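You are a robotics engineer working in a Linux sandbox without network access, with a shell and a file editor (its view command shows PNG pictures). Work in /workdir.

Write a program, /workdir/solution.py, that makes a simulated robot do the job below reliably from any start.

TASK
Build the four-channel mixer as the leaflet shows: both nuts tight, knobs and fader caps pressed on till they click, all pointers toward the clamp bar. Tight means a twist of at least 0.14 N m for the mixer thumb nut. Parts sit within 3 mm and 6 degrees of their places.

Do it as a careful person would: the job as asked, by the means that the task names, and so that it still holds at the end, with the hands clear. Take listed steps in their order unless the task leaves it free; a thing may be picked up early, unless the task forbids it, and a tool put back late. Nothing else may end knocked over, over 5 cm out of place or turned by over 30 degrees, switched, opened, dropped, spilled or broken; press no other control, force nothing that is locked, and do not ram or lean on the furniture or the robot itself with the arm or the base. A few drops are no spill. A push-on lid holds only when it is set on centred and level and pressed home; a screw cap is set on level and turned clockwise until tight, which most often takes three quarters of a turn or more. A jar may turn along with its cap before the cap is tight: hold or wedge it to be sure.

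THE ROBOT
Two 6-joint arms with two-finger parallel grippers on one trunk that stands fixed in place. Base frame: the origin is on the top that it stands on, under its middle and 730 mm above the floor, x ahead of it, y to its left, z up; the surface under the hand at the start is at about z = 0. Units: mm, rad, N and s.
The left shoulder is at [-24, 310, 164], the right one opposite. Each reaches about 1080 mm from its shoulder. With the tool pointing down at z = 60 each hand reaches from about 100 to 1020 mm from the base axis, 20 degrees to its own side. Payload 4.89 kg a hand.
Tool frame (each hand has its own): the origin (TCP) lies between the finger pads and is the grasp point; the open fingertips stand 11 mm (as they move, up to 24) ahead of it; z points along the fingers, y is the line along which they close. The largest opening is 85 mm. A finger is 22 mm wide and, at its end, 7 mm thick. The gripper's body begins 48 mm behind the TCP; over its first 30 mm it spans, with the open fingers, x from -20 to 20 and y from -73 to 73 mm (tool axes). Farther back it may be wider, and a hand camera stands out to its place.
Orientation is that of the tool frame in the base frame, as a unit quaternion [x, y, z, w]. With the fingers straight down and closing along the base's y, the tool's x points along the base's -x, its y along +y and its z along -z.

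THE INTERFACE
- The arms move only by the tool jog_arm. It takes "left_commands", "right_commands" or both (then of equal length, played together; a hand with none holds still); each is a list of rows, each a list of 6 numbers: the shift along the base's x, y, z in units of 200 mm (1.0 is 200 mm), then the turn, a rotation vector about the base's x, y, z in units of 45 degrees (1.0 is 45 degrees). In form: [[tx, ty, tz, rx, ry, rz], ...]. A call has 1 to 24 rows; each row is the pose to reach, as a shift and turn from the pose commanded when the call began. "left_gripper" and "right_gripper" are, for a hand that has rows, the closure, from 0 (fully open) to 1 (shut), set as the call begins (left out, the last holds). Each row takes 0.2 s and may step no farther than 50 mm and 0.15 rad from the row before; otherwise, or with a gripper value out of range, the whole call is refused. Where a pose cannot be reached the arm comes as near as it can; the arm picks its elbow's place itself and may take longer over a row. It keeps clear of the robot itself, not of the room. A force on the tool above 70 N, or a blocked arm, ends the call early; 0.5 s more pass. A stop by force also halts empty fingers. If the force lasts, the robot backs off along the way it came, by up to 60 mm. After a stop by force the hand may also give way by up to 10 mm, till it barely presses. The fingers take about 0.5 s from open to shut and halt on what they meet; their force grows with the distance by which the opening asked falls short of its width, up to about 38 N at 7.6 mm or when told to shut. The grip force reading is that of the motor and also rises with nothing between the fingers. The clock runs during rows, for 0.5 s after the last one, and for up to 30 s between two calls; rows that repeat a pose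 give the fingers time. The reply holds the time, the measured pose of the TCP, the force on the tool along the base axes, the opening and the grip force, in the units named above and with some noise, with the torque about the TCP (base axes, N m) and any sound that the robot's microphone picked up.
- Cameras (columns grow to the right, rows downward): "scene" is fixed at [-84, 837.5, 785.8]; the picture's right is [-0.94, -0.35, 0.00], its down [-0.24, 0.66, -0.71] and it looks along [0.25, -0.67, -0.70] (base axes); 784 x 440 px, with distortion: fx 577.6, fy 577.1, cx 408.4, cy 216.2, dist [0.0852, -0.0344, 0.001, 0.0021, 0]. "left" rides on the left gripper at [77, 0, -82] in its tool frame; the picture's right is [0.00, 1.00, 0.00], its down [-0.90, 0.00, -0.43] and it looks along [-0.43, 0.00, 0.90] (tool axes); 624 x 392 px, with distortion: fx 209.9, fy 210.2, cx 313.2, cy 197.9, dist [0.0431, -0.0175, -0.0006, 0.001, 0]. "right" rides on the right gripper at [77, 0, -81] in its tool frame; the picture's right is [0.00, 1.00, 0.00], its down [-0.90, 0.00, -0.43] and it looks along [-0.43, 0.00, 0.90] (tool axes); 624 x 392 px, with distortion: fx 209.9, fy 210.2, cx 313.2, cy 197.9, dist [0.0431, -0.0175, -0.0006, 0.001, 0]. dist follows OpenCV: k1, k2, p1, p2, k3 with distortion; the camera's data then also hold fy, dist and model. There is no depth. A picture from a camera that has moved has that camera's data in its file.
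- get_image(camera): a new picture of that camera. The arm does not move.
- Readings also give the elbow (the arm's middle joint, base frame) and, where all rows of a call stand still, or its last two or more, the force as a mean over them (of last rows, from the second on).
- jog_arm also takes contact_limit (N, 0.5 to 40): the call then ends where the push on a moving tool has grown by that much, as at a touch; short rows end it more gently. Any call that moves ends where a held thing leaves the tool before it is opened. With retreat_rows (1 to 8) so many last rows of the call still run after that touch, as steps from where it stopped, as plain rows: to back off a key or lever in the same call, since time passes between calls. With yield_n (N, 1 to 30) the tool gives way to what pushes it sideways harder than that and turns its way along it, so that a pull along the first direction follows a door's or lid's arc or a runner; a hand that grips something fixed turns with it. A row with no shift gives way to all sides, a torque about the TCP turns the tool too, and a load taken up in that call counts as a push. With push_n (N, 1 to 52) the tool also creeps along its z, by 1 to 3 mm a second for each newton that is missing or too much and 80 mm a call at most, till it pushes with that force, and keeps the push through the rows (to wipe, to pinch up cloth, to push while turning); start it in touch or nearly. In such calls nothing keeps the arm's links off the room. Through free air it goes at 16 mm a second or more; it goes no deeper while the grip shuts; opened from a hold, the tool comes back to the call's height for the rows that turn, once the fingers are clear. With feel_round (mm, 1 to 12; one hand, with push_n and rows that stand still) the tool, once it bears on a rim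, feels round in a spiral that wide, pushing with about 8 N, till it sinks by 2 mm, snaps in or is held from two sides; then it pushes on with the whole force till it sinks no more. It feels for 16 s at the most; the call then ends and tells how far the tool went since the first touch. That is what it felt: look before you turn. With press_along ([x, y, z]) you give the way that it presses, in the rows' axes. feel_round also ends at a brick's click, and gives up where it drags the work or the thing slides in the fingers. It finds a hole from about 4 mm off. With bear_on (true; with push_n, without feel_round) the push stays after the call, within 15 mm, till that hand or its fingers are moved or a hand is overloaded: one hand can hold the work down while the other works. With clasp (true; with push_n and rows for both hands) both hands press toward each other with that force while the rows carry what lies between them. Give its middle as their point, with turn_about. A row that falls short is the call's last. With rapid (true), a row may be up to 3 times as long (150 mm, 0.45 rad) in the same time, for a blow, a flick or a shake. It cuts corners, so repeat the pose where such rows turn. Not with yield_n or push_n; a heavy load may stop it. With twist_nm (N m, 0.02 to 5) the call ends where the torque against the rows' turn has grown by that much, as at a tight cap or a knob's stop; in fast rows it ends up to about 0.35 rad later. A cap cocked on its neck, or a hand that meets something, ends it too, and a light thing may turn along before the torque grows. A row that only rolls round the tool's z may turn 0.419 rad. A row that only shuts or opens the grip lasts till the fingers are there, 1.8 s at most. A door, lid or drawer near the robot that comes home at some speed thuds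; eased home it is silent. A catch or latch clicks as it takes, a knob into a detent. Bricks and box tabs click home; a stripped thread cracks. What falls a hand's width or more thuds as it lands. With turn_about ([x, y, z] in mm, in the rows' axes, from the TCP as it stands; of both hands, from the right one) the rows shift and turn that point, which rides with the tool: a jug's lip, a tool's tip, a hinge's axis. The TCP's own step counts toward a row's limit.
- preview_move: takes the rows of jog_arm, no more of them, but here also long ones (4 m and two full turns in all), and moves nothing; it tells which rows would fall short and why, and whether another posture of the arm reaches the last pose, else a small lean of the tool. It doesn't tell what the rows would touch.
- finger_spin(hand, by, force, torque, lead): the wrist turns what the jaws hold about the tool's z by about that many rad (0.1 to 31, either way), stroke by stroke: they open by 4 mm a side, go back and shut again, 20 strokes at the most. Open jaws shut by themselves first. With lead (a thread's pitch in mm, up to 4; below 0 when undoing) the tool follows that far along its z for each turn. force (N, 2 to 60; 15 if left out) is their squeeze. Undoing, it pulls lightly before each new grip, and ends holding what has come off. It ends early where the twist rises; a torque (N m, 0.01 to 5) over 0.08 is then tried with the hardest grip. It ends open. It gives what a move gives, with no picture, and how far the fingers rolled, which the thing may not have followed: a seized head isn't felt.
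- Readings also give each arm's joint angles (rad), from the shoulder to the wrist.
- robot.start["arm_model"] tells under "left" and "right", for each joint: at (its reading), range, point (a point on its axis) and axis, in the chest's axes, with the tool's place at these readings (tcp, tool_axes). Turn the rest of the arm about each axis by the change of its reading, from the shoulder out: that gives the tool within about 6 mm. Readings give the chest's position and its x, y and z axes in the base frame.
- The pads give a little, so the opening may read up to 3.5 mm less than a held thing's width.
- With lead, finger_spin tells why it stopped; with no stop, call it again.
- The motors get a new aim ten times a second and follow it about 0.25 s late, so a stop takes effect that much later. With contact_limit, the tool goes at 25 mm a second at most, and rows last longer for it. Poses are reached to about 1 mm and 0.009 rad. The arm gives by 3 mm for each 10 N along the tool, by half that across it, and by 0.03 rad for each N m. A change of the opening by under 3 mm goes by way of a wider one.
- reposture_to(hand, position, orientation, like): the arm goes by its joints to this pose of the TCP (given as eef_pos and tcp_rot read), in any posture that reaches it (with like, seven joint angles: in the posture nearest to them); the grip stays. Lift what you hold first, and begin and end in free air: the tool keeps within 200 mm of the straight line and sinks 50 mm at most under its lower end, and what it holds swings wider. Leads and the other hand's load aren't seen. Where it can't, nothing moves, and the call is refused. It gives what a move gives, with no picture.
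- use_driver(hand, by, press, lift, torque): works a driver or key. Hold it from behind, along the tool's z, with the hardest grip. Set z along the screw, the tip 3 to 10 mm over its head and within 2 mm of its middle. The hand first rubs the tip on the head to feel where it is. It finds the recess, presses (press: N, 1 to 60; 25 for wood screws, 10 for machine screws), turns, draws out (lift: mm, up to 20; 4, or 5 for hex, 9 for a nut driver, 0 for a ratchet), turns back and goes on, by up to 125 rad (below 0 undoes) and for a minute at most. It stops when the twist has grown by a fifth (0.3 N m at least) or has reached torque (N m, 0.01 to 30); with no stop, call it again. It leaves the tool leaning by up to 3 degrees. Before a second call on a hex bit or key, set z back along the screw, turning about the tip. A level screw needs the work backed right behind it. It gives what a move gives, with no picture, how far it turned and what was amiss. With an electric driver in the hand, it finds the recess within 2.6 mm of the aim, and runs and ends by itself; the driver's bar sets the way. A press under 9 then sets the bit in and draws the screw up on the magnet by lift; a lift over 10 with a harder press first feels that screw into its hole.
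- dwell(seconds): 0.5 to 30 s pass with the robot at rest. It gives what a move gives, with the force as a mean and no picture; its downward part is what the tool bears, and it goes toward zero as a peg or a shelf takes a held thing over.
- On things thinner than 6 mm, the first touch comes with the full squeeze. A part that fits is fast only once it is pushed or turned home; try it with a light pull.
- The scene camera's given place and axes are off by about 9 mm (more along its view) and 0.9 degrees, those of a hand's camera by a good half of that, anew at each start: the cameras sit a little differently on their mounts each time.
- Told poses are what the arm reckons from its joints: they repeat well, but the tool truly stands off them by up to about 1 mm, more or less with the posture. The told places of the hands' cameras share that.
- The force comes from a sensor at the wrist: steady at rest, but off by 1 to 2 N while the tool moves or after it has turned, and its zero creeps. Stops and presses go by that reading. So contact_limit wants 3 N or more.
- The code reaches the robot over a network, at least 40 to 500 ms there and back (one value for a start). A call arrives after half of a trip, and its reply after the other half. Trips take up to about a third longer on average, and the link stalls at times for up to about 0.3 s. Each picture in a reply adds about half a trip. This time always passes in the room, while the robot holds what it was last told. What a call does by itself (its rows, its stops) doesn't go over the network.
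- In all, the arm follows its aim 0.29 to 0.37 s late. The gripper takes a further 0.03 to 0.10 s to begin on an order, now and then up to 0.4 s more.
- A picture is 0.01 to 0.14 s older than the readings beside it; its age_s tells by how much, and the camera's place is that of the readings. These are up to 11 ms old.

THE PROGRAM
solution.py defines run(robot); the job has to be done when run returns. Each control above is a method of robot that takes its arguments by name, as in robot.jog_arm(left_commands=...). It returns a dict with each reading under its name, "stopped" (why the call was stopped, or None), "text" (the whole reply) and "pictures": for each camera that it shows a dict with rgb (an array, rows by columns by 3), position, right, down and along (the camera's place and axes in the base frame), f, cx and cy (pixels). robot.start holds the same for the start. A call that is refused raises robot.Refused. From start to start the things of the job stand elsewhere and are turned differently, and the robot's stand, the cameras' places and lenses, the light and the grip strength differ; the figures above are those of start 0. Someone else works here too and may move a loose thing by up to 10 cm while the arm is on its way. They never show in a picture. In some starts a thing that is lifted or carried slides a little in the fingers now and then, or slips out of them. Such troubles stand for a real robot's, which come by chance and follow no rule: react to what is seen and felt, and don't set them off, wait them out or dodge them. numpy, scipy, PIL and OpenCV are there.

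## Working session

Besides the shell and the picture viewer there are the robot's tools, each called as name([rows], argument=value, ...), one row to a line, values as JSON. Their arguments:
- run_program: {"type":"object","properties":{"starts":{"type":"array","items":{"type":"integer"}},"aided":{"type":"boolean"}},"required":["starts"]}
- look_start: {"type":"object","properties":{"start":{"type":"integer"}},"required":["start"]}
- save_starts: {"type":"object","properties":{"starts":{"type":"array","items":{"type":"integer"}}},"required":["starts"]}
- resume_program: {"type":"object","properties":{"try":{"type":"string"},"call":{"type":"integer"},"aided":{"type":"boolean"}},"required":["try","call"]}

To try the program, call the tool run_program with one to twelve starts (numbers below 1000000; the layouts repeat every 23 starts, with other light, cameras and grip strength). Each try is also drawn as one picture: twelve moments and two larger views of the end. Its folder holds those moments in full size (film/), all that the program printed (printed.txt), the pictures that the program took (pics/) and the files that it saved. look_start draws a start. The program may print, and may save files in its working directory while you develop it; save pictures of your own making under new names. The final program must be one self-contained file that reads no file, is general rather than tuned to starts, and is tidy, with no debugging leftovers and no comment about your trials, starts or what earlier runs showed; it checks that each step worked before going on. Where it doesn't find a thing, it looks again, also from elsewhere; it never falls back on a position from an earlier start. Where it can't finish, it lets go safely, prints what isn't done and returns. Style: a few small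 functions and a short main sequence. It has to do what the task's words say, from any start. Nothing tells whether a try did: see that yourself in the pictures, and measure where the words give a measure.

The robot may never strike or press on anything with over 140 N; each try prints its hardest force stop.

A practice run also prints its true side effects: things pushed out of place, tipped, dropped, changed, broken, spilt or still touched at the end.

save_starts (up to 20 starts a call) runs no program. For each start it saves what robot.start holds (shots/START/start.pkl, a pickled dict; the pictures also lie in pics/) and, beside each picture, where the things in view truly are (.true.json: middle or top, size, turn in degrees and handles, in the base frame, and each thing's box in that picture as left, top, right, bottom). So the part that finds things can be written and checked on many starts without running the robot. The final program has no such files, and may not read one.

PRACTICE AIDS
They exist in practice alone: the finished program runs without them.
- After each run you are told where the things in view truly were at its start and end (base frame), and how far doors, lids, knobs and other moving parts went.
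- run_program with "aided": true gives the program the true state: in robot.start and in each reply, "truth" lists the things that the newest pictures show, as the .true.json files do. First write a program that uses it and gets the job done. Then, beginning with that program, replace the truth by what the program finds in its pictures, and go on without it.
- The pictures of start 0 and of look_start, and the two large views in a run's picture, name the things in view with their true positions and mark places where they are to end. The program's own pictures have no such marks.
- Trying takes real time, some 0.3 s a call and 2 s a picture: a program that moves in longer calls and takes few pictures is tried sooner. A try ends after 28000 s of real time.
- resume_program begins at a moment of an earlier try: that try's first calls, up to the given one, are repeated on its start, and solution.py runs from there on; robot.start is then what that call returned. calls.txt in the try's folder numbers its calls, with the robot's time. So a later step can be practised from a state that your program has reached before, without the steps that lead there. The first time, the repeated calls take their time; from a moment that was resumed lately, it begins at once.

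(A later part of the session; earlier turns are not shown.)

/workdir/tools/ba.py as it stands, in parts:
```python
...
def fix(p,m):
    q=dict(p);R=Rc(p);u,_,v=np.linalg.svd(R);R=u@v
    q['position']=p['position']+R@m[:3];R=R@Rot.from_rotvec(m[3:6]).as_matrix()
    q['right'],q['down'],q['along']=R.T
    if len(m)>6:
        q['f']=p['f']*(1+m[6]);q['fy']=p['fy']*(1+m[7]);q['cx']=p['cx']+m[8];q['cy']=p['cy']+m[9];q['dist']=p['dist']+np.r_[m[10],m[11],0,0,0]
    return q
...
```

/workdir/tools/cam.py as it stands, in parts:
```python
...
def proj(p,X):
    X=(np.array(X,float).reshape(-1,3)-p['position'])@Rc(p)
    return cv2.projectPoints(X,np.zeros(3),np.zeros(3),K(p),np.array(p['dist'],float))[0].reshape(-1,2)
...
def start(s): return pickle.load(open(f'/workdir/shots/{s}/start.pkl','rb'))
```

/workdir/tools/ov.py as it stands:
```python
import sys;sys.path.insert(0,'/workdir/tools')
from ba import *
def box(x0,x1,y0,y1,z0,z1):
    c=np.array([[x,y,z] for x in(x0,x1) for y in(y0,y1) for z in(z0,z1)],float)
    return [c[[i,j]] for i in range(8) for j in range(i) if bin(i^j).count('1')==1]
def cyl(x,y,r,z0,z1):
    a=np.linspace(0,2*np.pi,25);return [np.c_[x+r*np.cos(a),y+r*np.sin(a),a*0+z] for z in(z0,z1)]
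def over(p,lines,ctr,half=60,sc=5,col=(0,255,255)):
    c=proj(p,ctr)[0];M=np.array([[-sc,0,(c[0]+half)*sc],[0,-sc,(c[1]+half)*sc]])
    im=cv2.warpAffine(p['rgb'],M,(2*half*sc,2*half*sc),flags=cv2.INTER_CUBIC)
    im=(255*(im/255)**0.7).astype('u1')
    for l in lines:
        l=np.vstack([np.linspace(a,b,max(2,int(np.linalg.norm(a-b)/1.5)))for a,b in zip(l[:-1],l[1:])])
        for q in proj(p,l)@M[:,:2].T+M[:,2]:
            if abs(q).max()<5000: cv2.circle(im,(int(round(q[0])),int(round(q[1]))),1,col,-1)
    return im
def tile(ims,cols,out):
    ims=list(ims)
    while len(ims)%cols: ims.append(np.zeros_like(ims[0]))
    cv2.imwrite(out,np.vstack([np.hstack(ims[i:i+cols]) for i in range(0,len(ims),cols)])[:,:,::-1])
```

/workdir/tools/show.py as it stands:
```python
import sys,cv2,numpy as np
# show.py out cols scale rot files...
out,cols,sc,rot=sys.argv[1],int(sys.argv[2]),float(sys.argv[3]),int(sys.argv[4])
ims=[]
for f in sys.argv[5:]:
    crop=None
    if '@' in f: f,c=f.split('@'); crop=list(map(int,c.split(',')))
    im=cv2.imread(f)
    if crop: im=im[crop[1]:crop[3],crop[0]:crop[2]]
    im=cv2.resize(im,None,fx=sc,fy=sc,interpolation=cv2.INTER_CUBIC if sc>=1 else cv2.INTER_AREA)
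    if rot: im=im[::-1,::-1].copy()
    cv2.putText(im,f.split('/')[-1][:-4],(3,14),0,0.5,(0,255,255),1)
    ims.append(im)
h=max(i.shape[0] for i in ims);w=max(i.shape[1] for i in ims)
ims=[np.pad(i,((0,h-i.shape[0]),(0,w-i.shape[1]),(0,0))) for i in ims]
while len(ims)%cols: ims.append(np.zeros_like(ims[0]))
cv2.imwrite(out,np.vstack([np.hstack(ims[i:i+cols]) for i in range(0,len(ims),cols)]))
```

View /workdir/view/a.png

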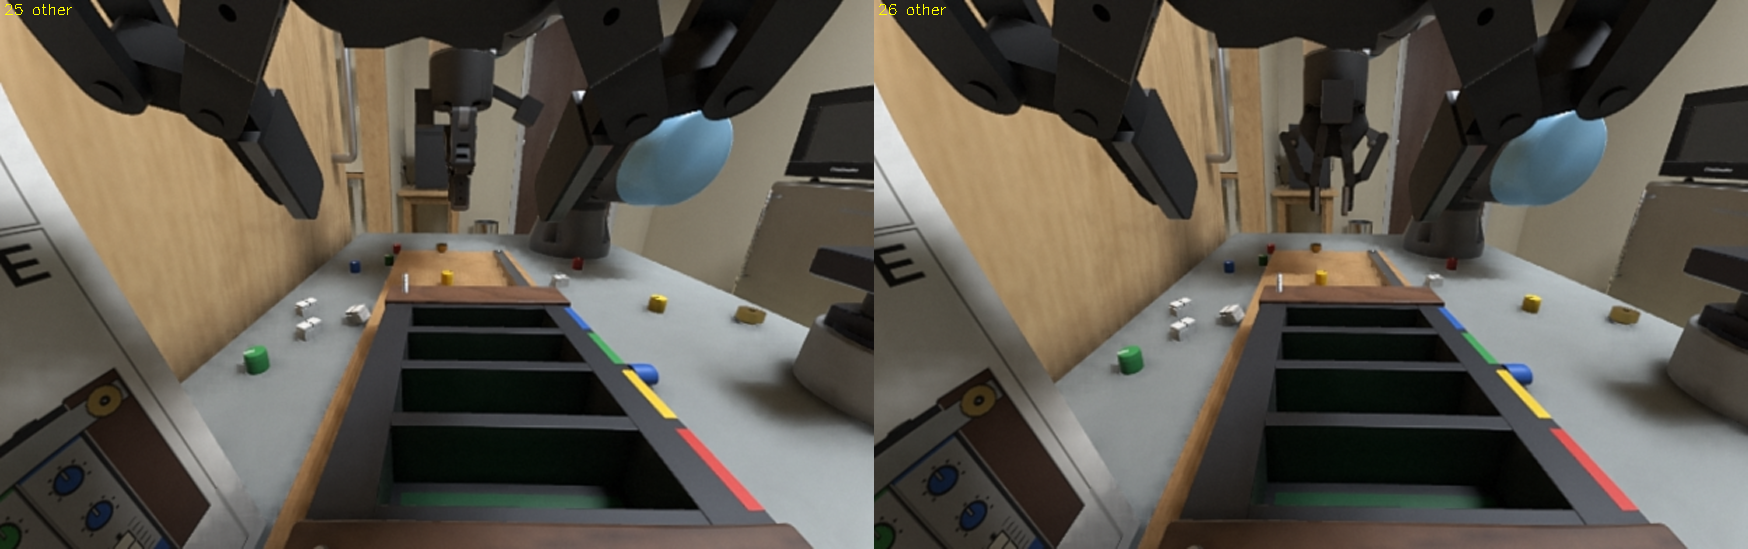

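View /workdir/view/b.png

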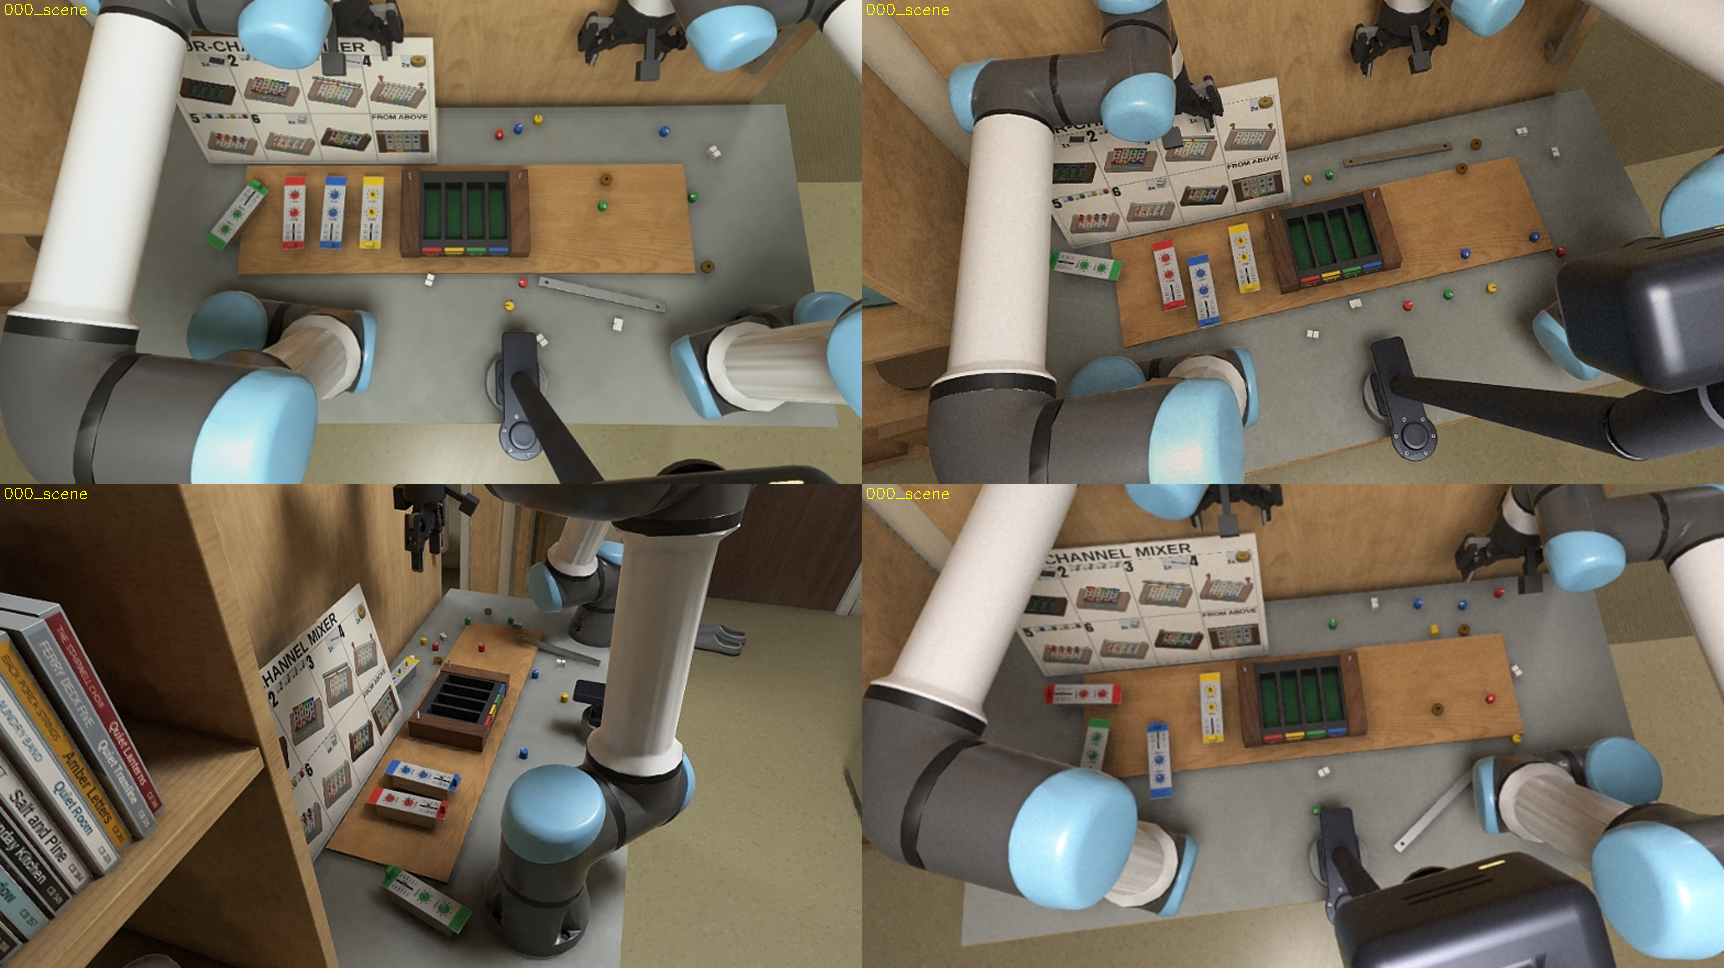

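```bash
cd /workdir && mkdir -p src && cat > /tmp/t.py <<'E'
import sys;sys.path.insert(0,'/workdir/tools')
from ov import *
np.set_printoptions(precision=1,suppress=True)
# wall-plane orthophotos from right start cams: handle
ims=[]
for s in (0,3,6,20,14,26,8,16,33):
    p=start(s)['pictures']['right']; ims.append(p['rgb'][::-1,::-1]); print(s,p['position'])
tile(ims,3,'view/a.png')
E
python3 /tmp/t.py
```

```text
0 [ 336.8 -378.9  361.9]
3 [ 322.  -583.2  423.3]
6 [ 297.8 -499.2  446.5]
20 [ 343.  -460.3  396.2]
14 [ 319.  -457.   414.1]
26 [ 378.8 -585.9  416.3]
8 [ 226.4 -776.1  347.7]
16 [ 226.2 -776.2  357.2]
33 [ 347.7 -468.9  440. ]
```

View /workdir/view/a.png

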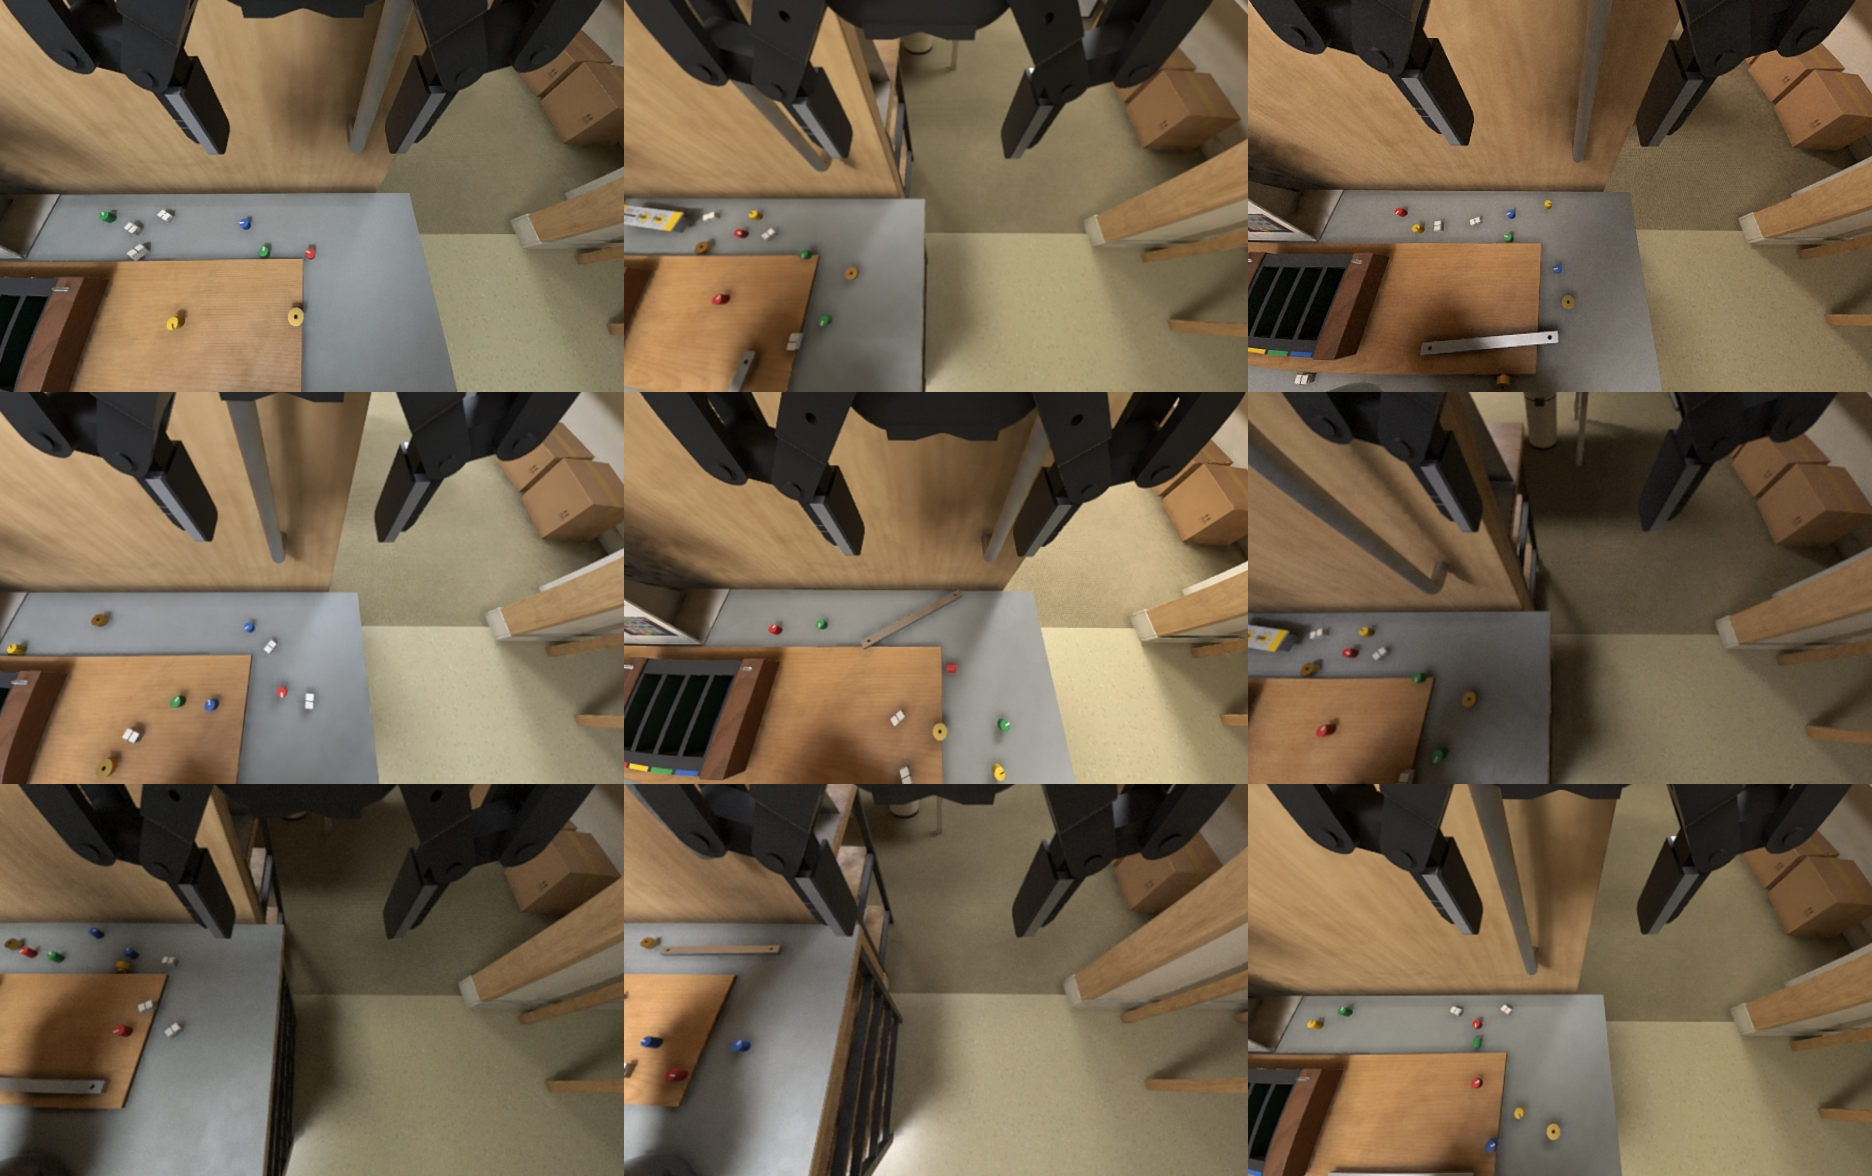

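```bash
cd /workdir && cat > /tmp/t.py <<'E'
import sys;sys.path.insert(0,'/workdir/tools')
from ov import *
np.set_printoptions(precision=1,suppress=True)
S=(0,3,6,20,14,26,8,16,33);cy={0:32,3:32,6:-68,20:32,14:-68,26:32,8:-118,16:-18,33:32}
def P(s):
    p=dict(start(s)['pictures']['right']);p['position']=p['position']-[0,cy[s],0];return p
def uv(s,x,y):
    i=S.index(s);return (623-(x-624*(i%3)),391-(y-392*(i//3)))
H={0:(358,150),3:(822,166),6:(1578,158),20:(279,559),14:(989,557),26:(1434,588),33:(1531,970)}
X=tri([(P(s),uv(s,*v)) for s,v in H.items()]);print('handle bend',X,[ (s,proj(P(s),X)[0]-uv(s,*v)) for s,v in H.items()])
H={3:(828,160),20:(281,538),14:(988,538),26:(1441,568)}
print('handle foot',tri([(P(s),uv(s,*v)) for s,v in H.items()]))
C={0:(409,194),3:(924,199),6:(1630,193),20:(357,593),14:(1032,592),26:(1549,613),8:(283,925),16:(858,924),33:(1603,995)}
for s,v in C.items(): print(s,'table corner',onz(P(s),uv(s,*v),0))
C={0:(376,190),3:(884,196),6:(1604,190),20:(329,590),14:(1004,588),26:(1520,608),33:(1578,992)}
for s,v in C.items(): print(s,'door edge',onz(P(s),uv(s,*v),0))
C={0:(302,259),3:(818,256),6:(1540,244),20:(251,655),14:(941,647),26:(1434,679),33:(1506,1053)}
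for s,v in C.items(): print(s,'board',onz(P(s),uv(s,*v),9))
ims=[]
for s in (9,11,34,32,38,21,5,22,12):
    p=start(s)['pictures']['left']; ims.append(p['rgb'][::-1,::-1]); print(s,p['position'])
tile(ims,3,'view/a.png')
E
python3 /tmp/t.py
```

```text
handle bend [ 483.  -462.2  175. ] [(0, array([1.9, 3.3])), (3, array([-1.1,  1.6])), (6, array([ 0.6, -3. ])), (20, array([-6.3, -0.5])), (14, array([1.4, 5.1])), (26, array([ 3.1, -5.1])), (33, array([ 0.8, -1. ]))]
handle foot [ 509.7 -462.1  172.3]
0 table corner [[ 508.2 -599.3    0. ]]
3 table corner [[ 508.5 -593.6    0. ]]
6 table corner [[ 512.6 -602.2    0. ]]
20 table corner [[ 513.4 -589.4    0. ]]
14 table corner [[ 500.2 -598.9    0. ]]
26 table corner [[ 513.6 -600.7    0. ]]
8 table corner [[ 512.  -602.6    0. ]]
16 table corner [[ 520.9 -597.7    0. ]]
33 table corner [[ 512.3 -602.1    0. ]]
0 door edge [[ 516.8 -538.4    0. ]]
3 door edge [[ 515.4 -505.1    0. ]]
6 door edge [[ 520.4 -542.     0. ]]
20 door edge [[ 520.1 -532.3    0. ]]
14 door edge [[ 509.6 -540.9    0. ]]
26 door edge [[ 524.6 -540.1    0. ]]
33 door edge [[ 519.5 -546.7    0. ]]
0 board [[ 388.4 -398.4    9. ]]
3 board [[ 386.7 -397.3    9. ]]
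6 board [[ 391.1 -395.7    9. ]]
20 board [[ 391.7 -389.7    9. ]]
14 board [[ 384.2 -402.5    9. ]]
26 board [[ 392.2 -403.1    9. ]]
33 board [[ 390.8 -401.4    9. ]]
9 [334.4 239.4 448.9]
11 [327.9 248.9 395.4]
34 [336.6 232.3 422.2]
32 [352.6 200.7 430.4]
38 [345.7 215.7 388.5]
21 [384.3 115.3 396.7]
5 [384.9 107.5 432.1]
22 [383.5 112.9 439.4]
12 [373.8 147.5 384.2]
```

View /workdir/view/a.png

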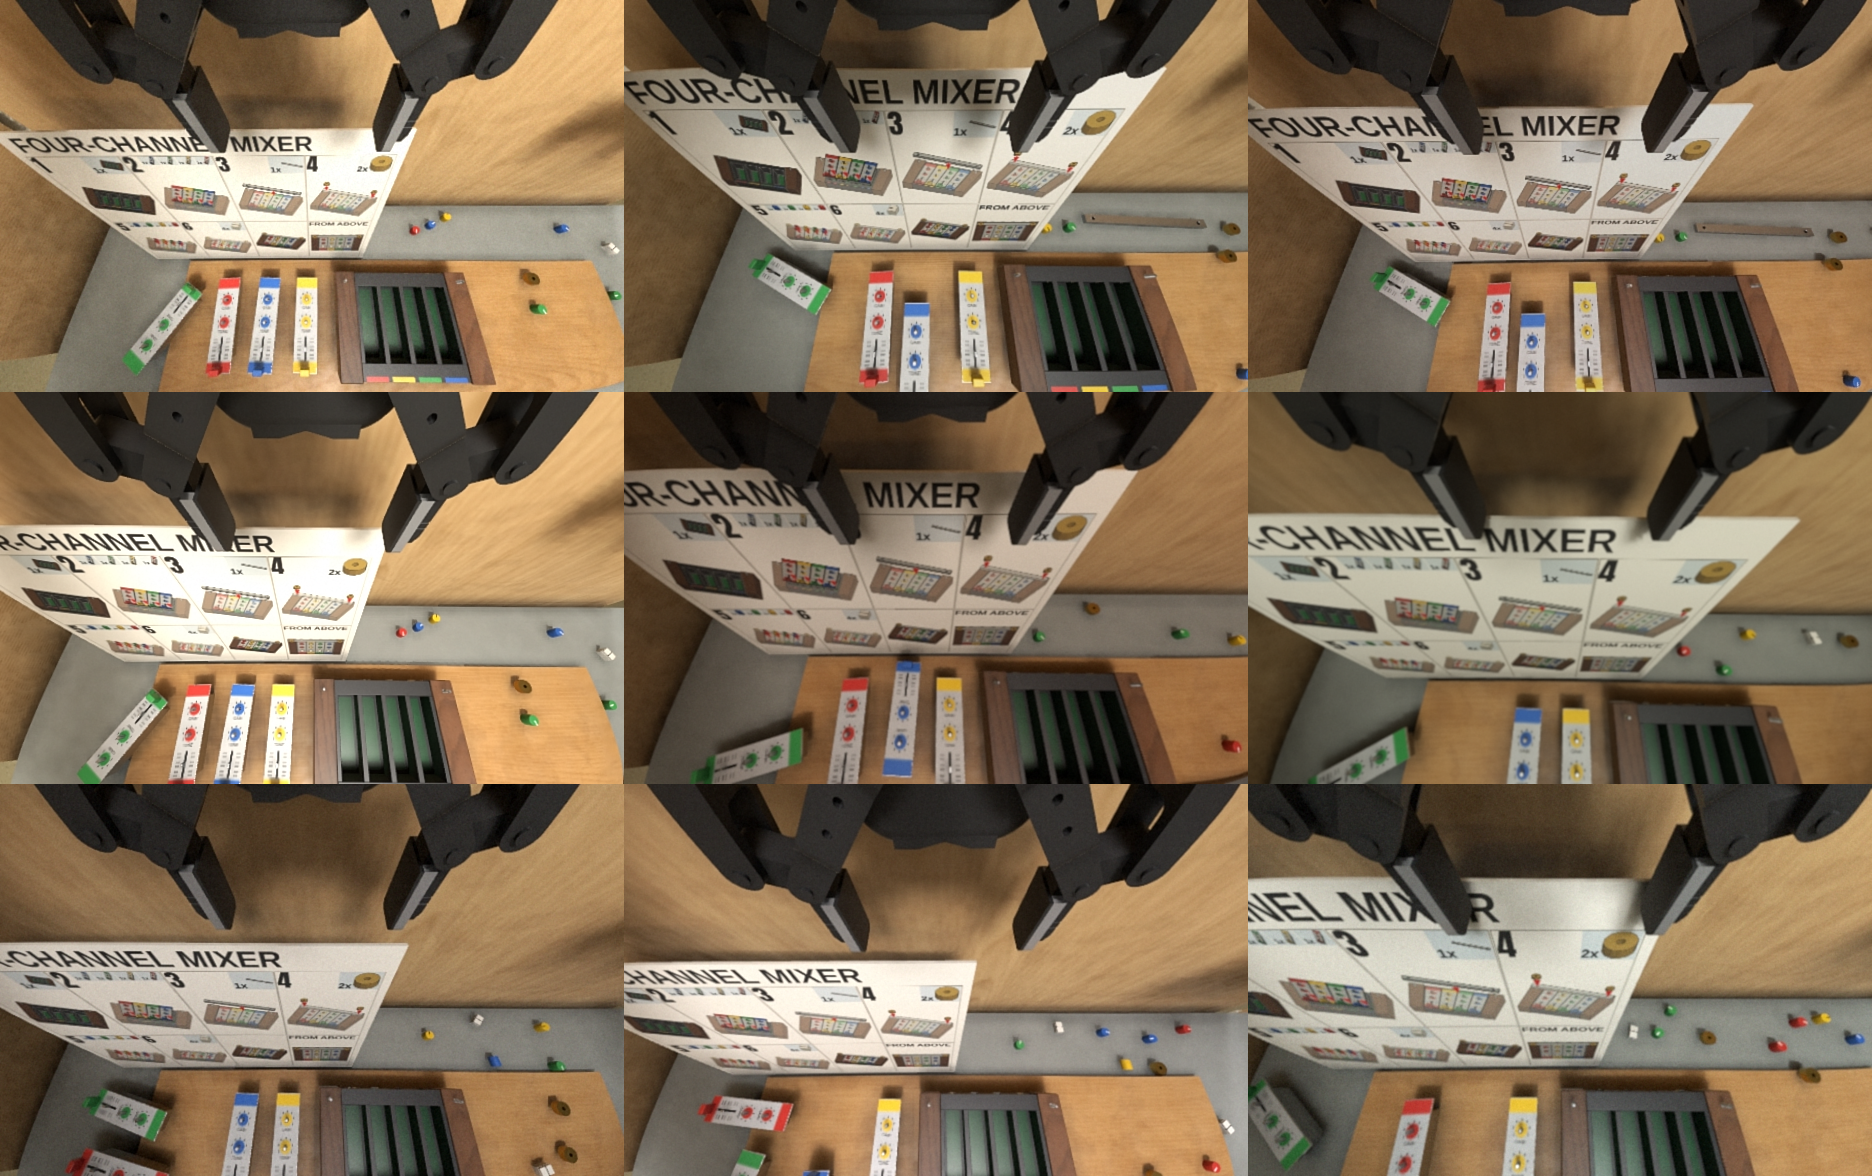

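```bash
cd /workdir && cat > src/00_head.py <<'E'
"""Builds the four-channel mixer: strips, clamp bar, nuts, knobs, fader caps.

Parts are found with the hand cameras by fitting the edges of simple solid models.
Poses are 4 x 4 matrices in the base frame; units are mm, rad and N.
"""
import itertools
from collections import namedtuple

import cv2
import numpy as np
from numpy import pi, radians
from numpy.linalg import inv, norm
from scipy.spatial.transform import Rotation

E
cat > src/10_geom.py <<'E'

# ---------------------------------------------------------------- poses

def shift(x=0.0, y=0.0, z=0.0):
    pose = np.eye(4)
    pose[:3, 3] = x, y, z
    return pose


def turn(x=0.0, y=0.0, z=0.0):
    pose = np.eye(4)
    pose[:3, :3] = cv2.Rodrigues(np.array([x, y, z], float))[0]
    return pose


def at(pose):
    return pose[..., :3, 3]


def rotvec(pose):
    return Rotation.from_matrix(pose[..., :3, :3]).as_rotvec()


def apply(poses, points):
    return points @ np.swapaxes(poses[..., :3, :3], -1, -2) + poses[..., None, :3, 3]


def unit(vectors):
    return vectors / (norm(vectors, axis=-1, keepdims=True) + 1e-9)


def dot(a, b):
    return np.einsum("...i,...i", a, b)


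def wrap(angle):
    return (angle + pi) % (2 * pi) - pi


def tilt(pose):
    """Rotation vector that takes the vertical to the pose's z axis."""
    x, y, z = pose[:3, 2]
    return np.arctan2(np.hypot(x, y), z) * unit(np.array([-y, x, 0]))


def heading(pose):
    level = turn(*-tilt(pose)) @ pose
    return np.arctan2(level[1, 0], level[0, 0])


DOWN = turn(y=pi)

E
cat > /tmp/t.py <<'E'
import sys;sys.path.insert(0,'/workdir/tools')
from ov import *
np.set_printoptions(precision=1,suppress=True)
L=pickle.load(open('runs/005_start0/log.pkl','rb'));m=np.load('/tmp/m6.npy')
from scipy.spatial.transform import Rotation as Rot
ims=[]
for i in (25,26):
    p=fix(L[i][2]['pictures']['left'],m)
    print(L[i][3]['right_eef_pos'],L[i][3]['right_tcp_rot'], L[i+1][3]['right_eef_pos'])
# post: overlay
post=cyl(0,0,48,0,70)+box(-50,105,-25,25,85,120)+[np.array([[0,0,110],[-96,0,830.]])]
for s in (9,11,22,3,0,5,12,21):
    p=start(s)['pictures']['scene'];ims.append(over(p,post,[20,0,100],80,3))
tile(ims,4,'view/a.png')
E
python3 /tmp/t.py
```

```text
[414.2, -379.1, 281.1] [0.002, 1.0, 0.0, 0.002] [414.2, -379.1, 281.1]
[414.2, -379.1, 281.1] [0.002, 1.0, 0.0, 0.002] [299.9, -229.4, 119.7]
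```

View /workdir/view/a.png

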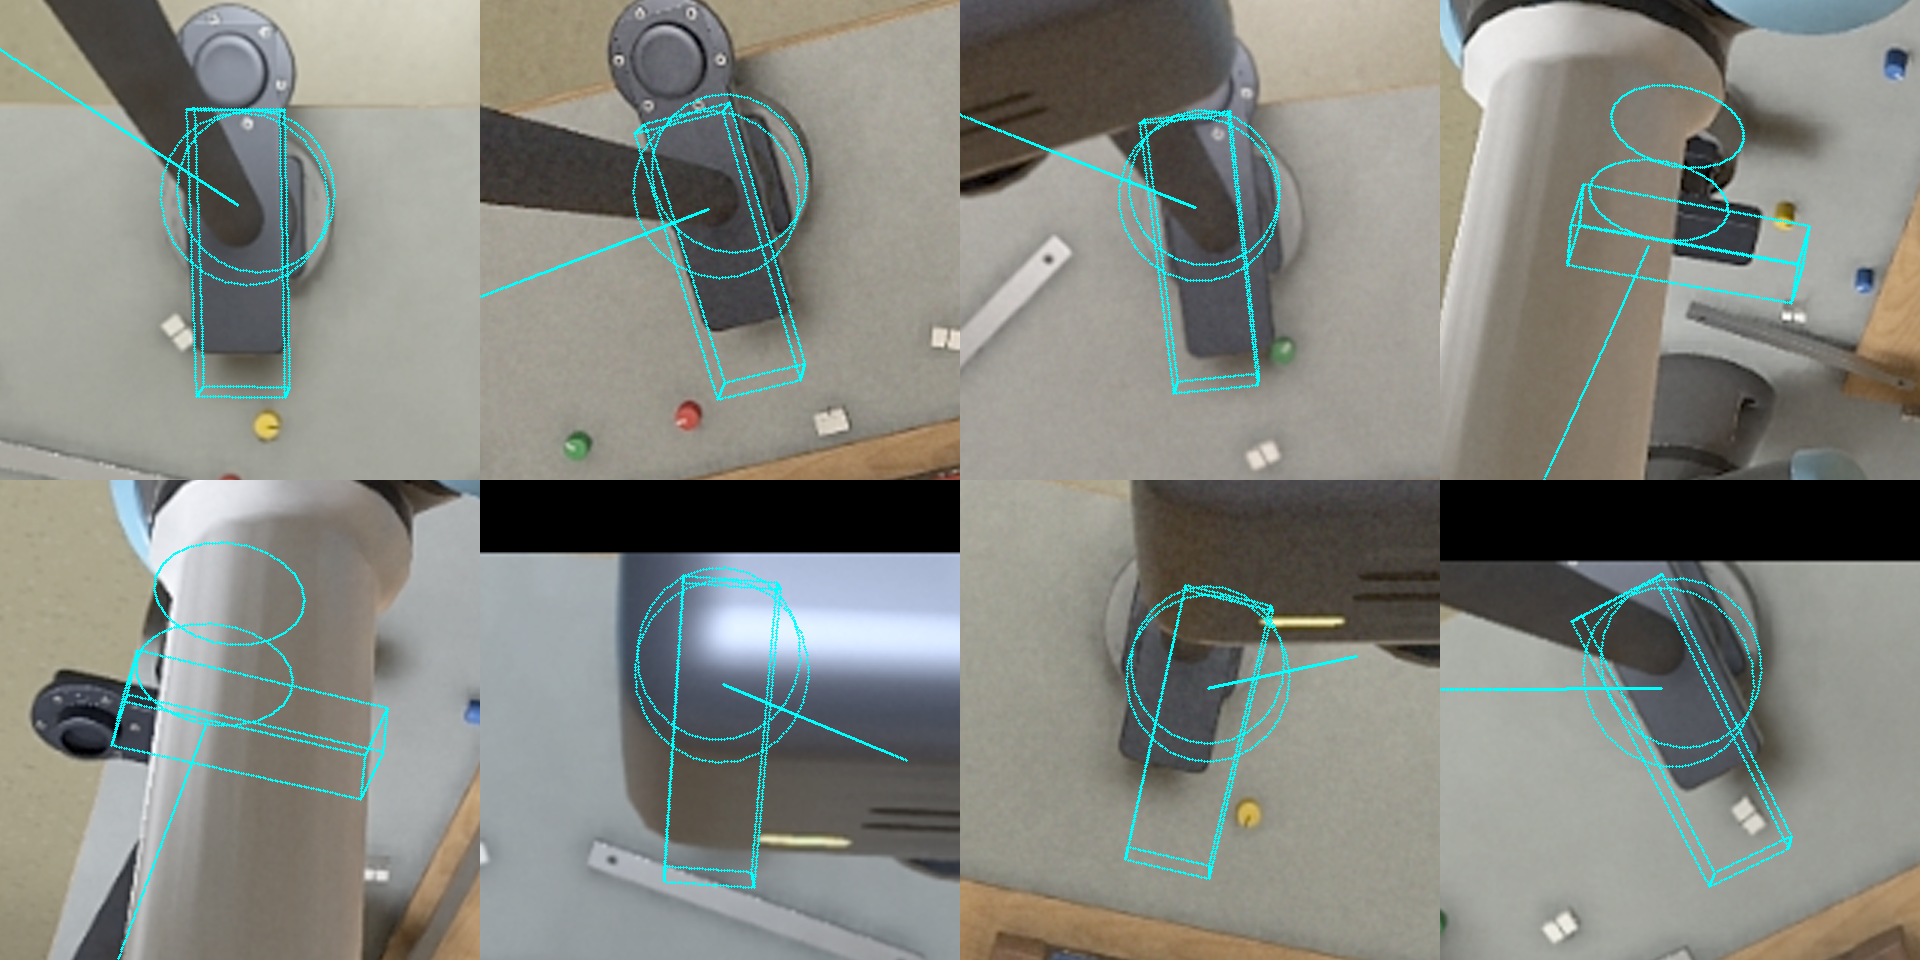

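```bash
cd /workdir && cat > /tmp/t.py <<'E'
import sys;sys.path.insert(0,'/workdir/tools')
from ov import *
np.set_printoptions(precision=2,suppress=True)
D={9:((240,220),(95,0)),11:((235,197),(0,135)),22:((252,225),(200,125)),21:((222,170),(0,88))}
N=[];b=[]
for s,pts in D.items():
    p=start(s)['pictures']['scene'];c=proj(p,[20,0,100])[0];uv=[(c+80)-np.array(q)/3 for q in pts]
    d=ray(p,uv);n=np.cross(*d);n/=np.linalg.norm(n);N.append(n);b.append(n@p['position']);print(s,p['position'])
N=np.array(N);b=np.array(b)
for z in (100,200,300,400,500,600): print(z,np.linalg.lstsq(N[:,:2],b-N[:,2]*z,rcond=None)[:2])
E
python3 /tmp/t.py; ls runs/011_start0 runs/011_start0/film | head -30; python3 tools/show.py view/a.png 2 1 0 $(ls runs/011_start0/film/* | tail -4)
```

```text
9 [ -69.1  105.7 1129.6]
11 [-158.6  179.7 1132.8]
22 [-106.8   69.2 1172.6]
21 [ -61.9  161.5 1132. ]
100 (array([-13.08,  -3.7 ]), array([211.68]))
200 (array([-35.21,  -3.29]), array([154.01]))
300 (array([-57.34,  -2.88]), array([114.61]))
400 (array([-79.47,  -2.47]), array([93.49]))
500 (array([-101.6 ,   -2.06]), array([90.63]))
600 (array([-123.74,   -1.65]), array([106.05]))
runs/011_start0:
calls.txt
film
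film.png
log.pkl
pics
printed.txt
solution.py

runs/011_start0/film:
00_153s.png
01_161s.png
02_181s.png
03_192s.png
04_204s.png
05_218s.png
06_245s.png
07_259s.png
08_279s.png
09_296s.png
10_328s.png
11_344s.png
```

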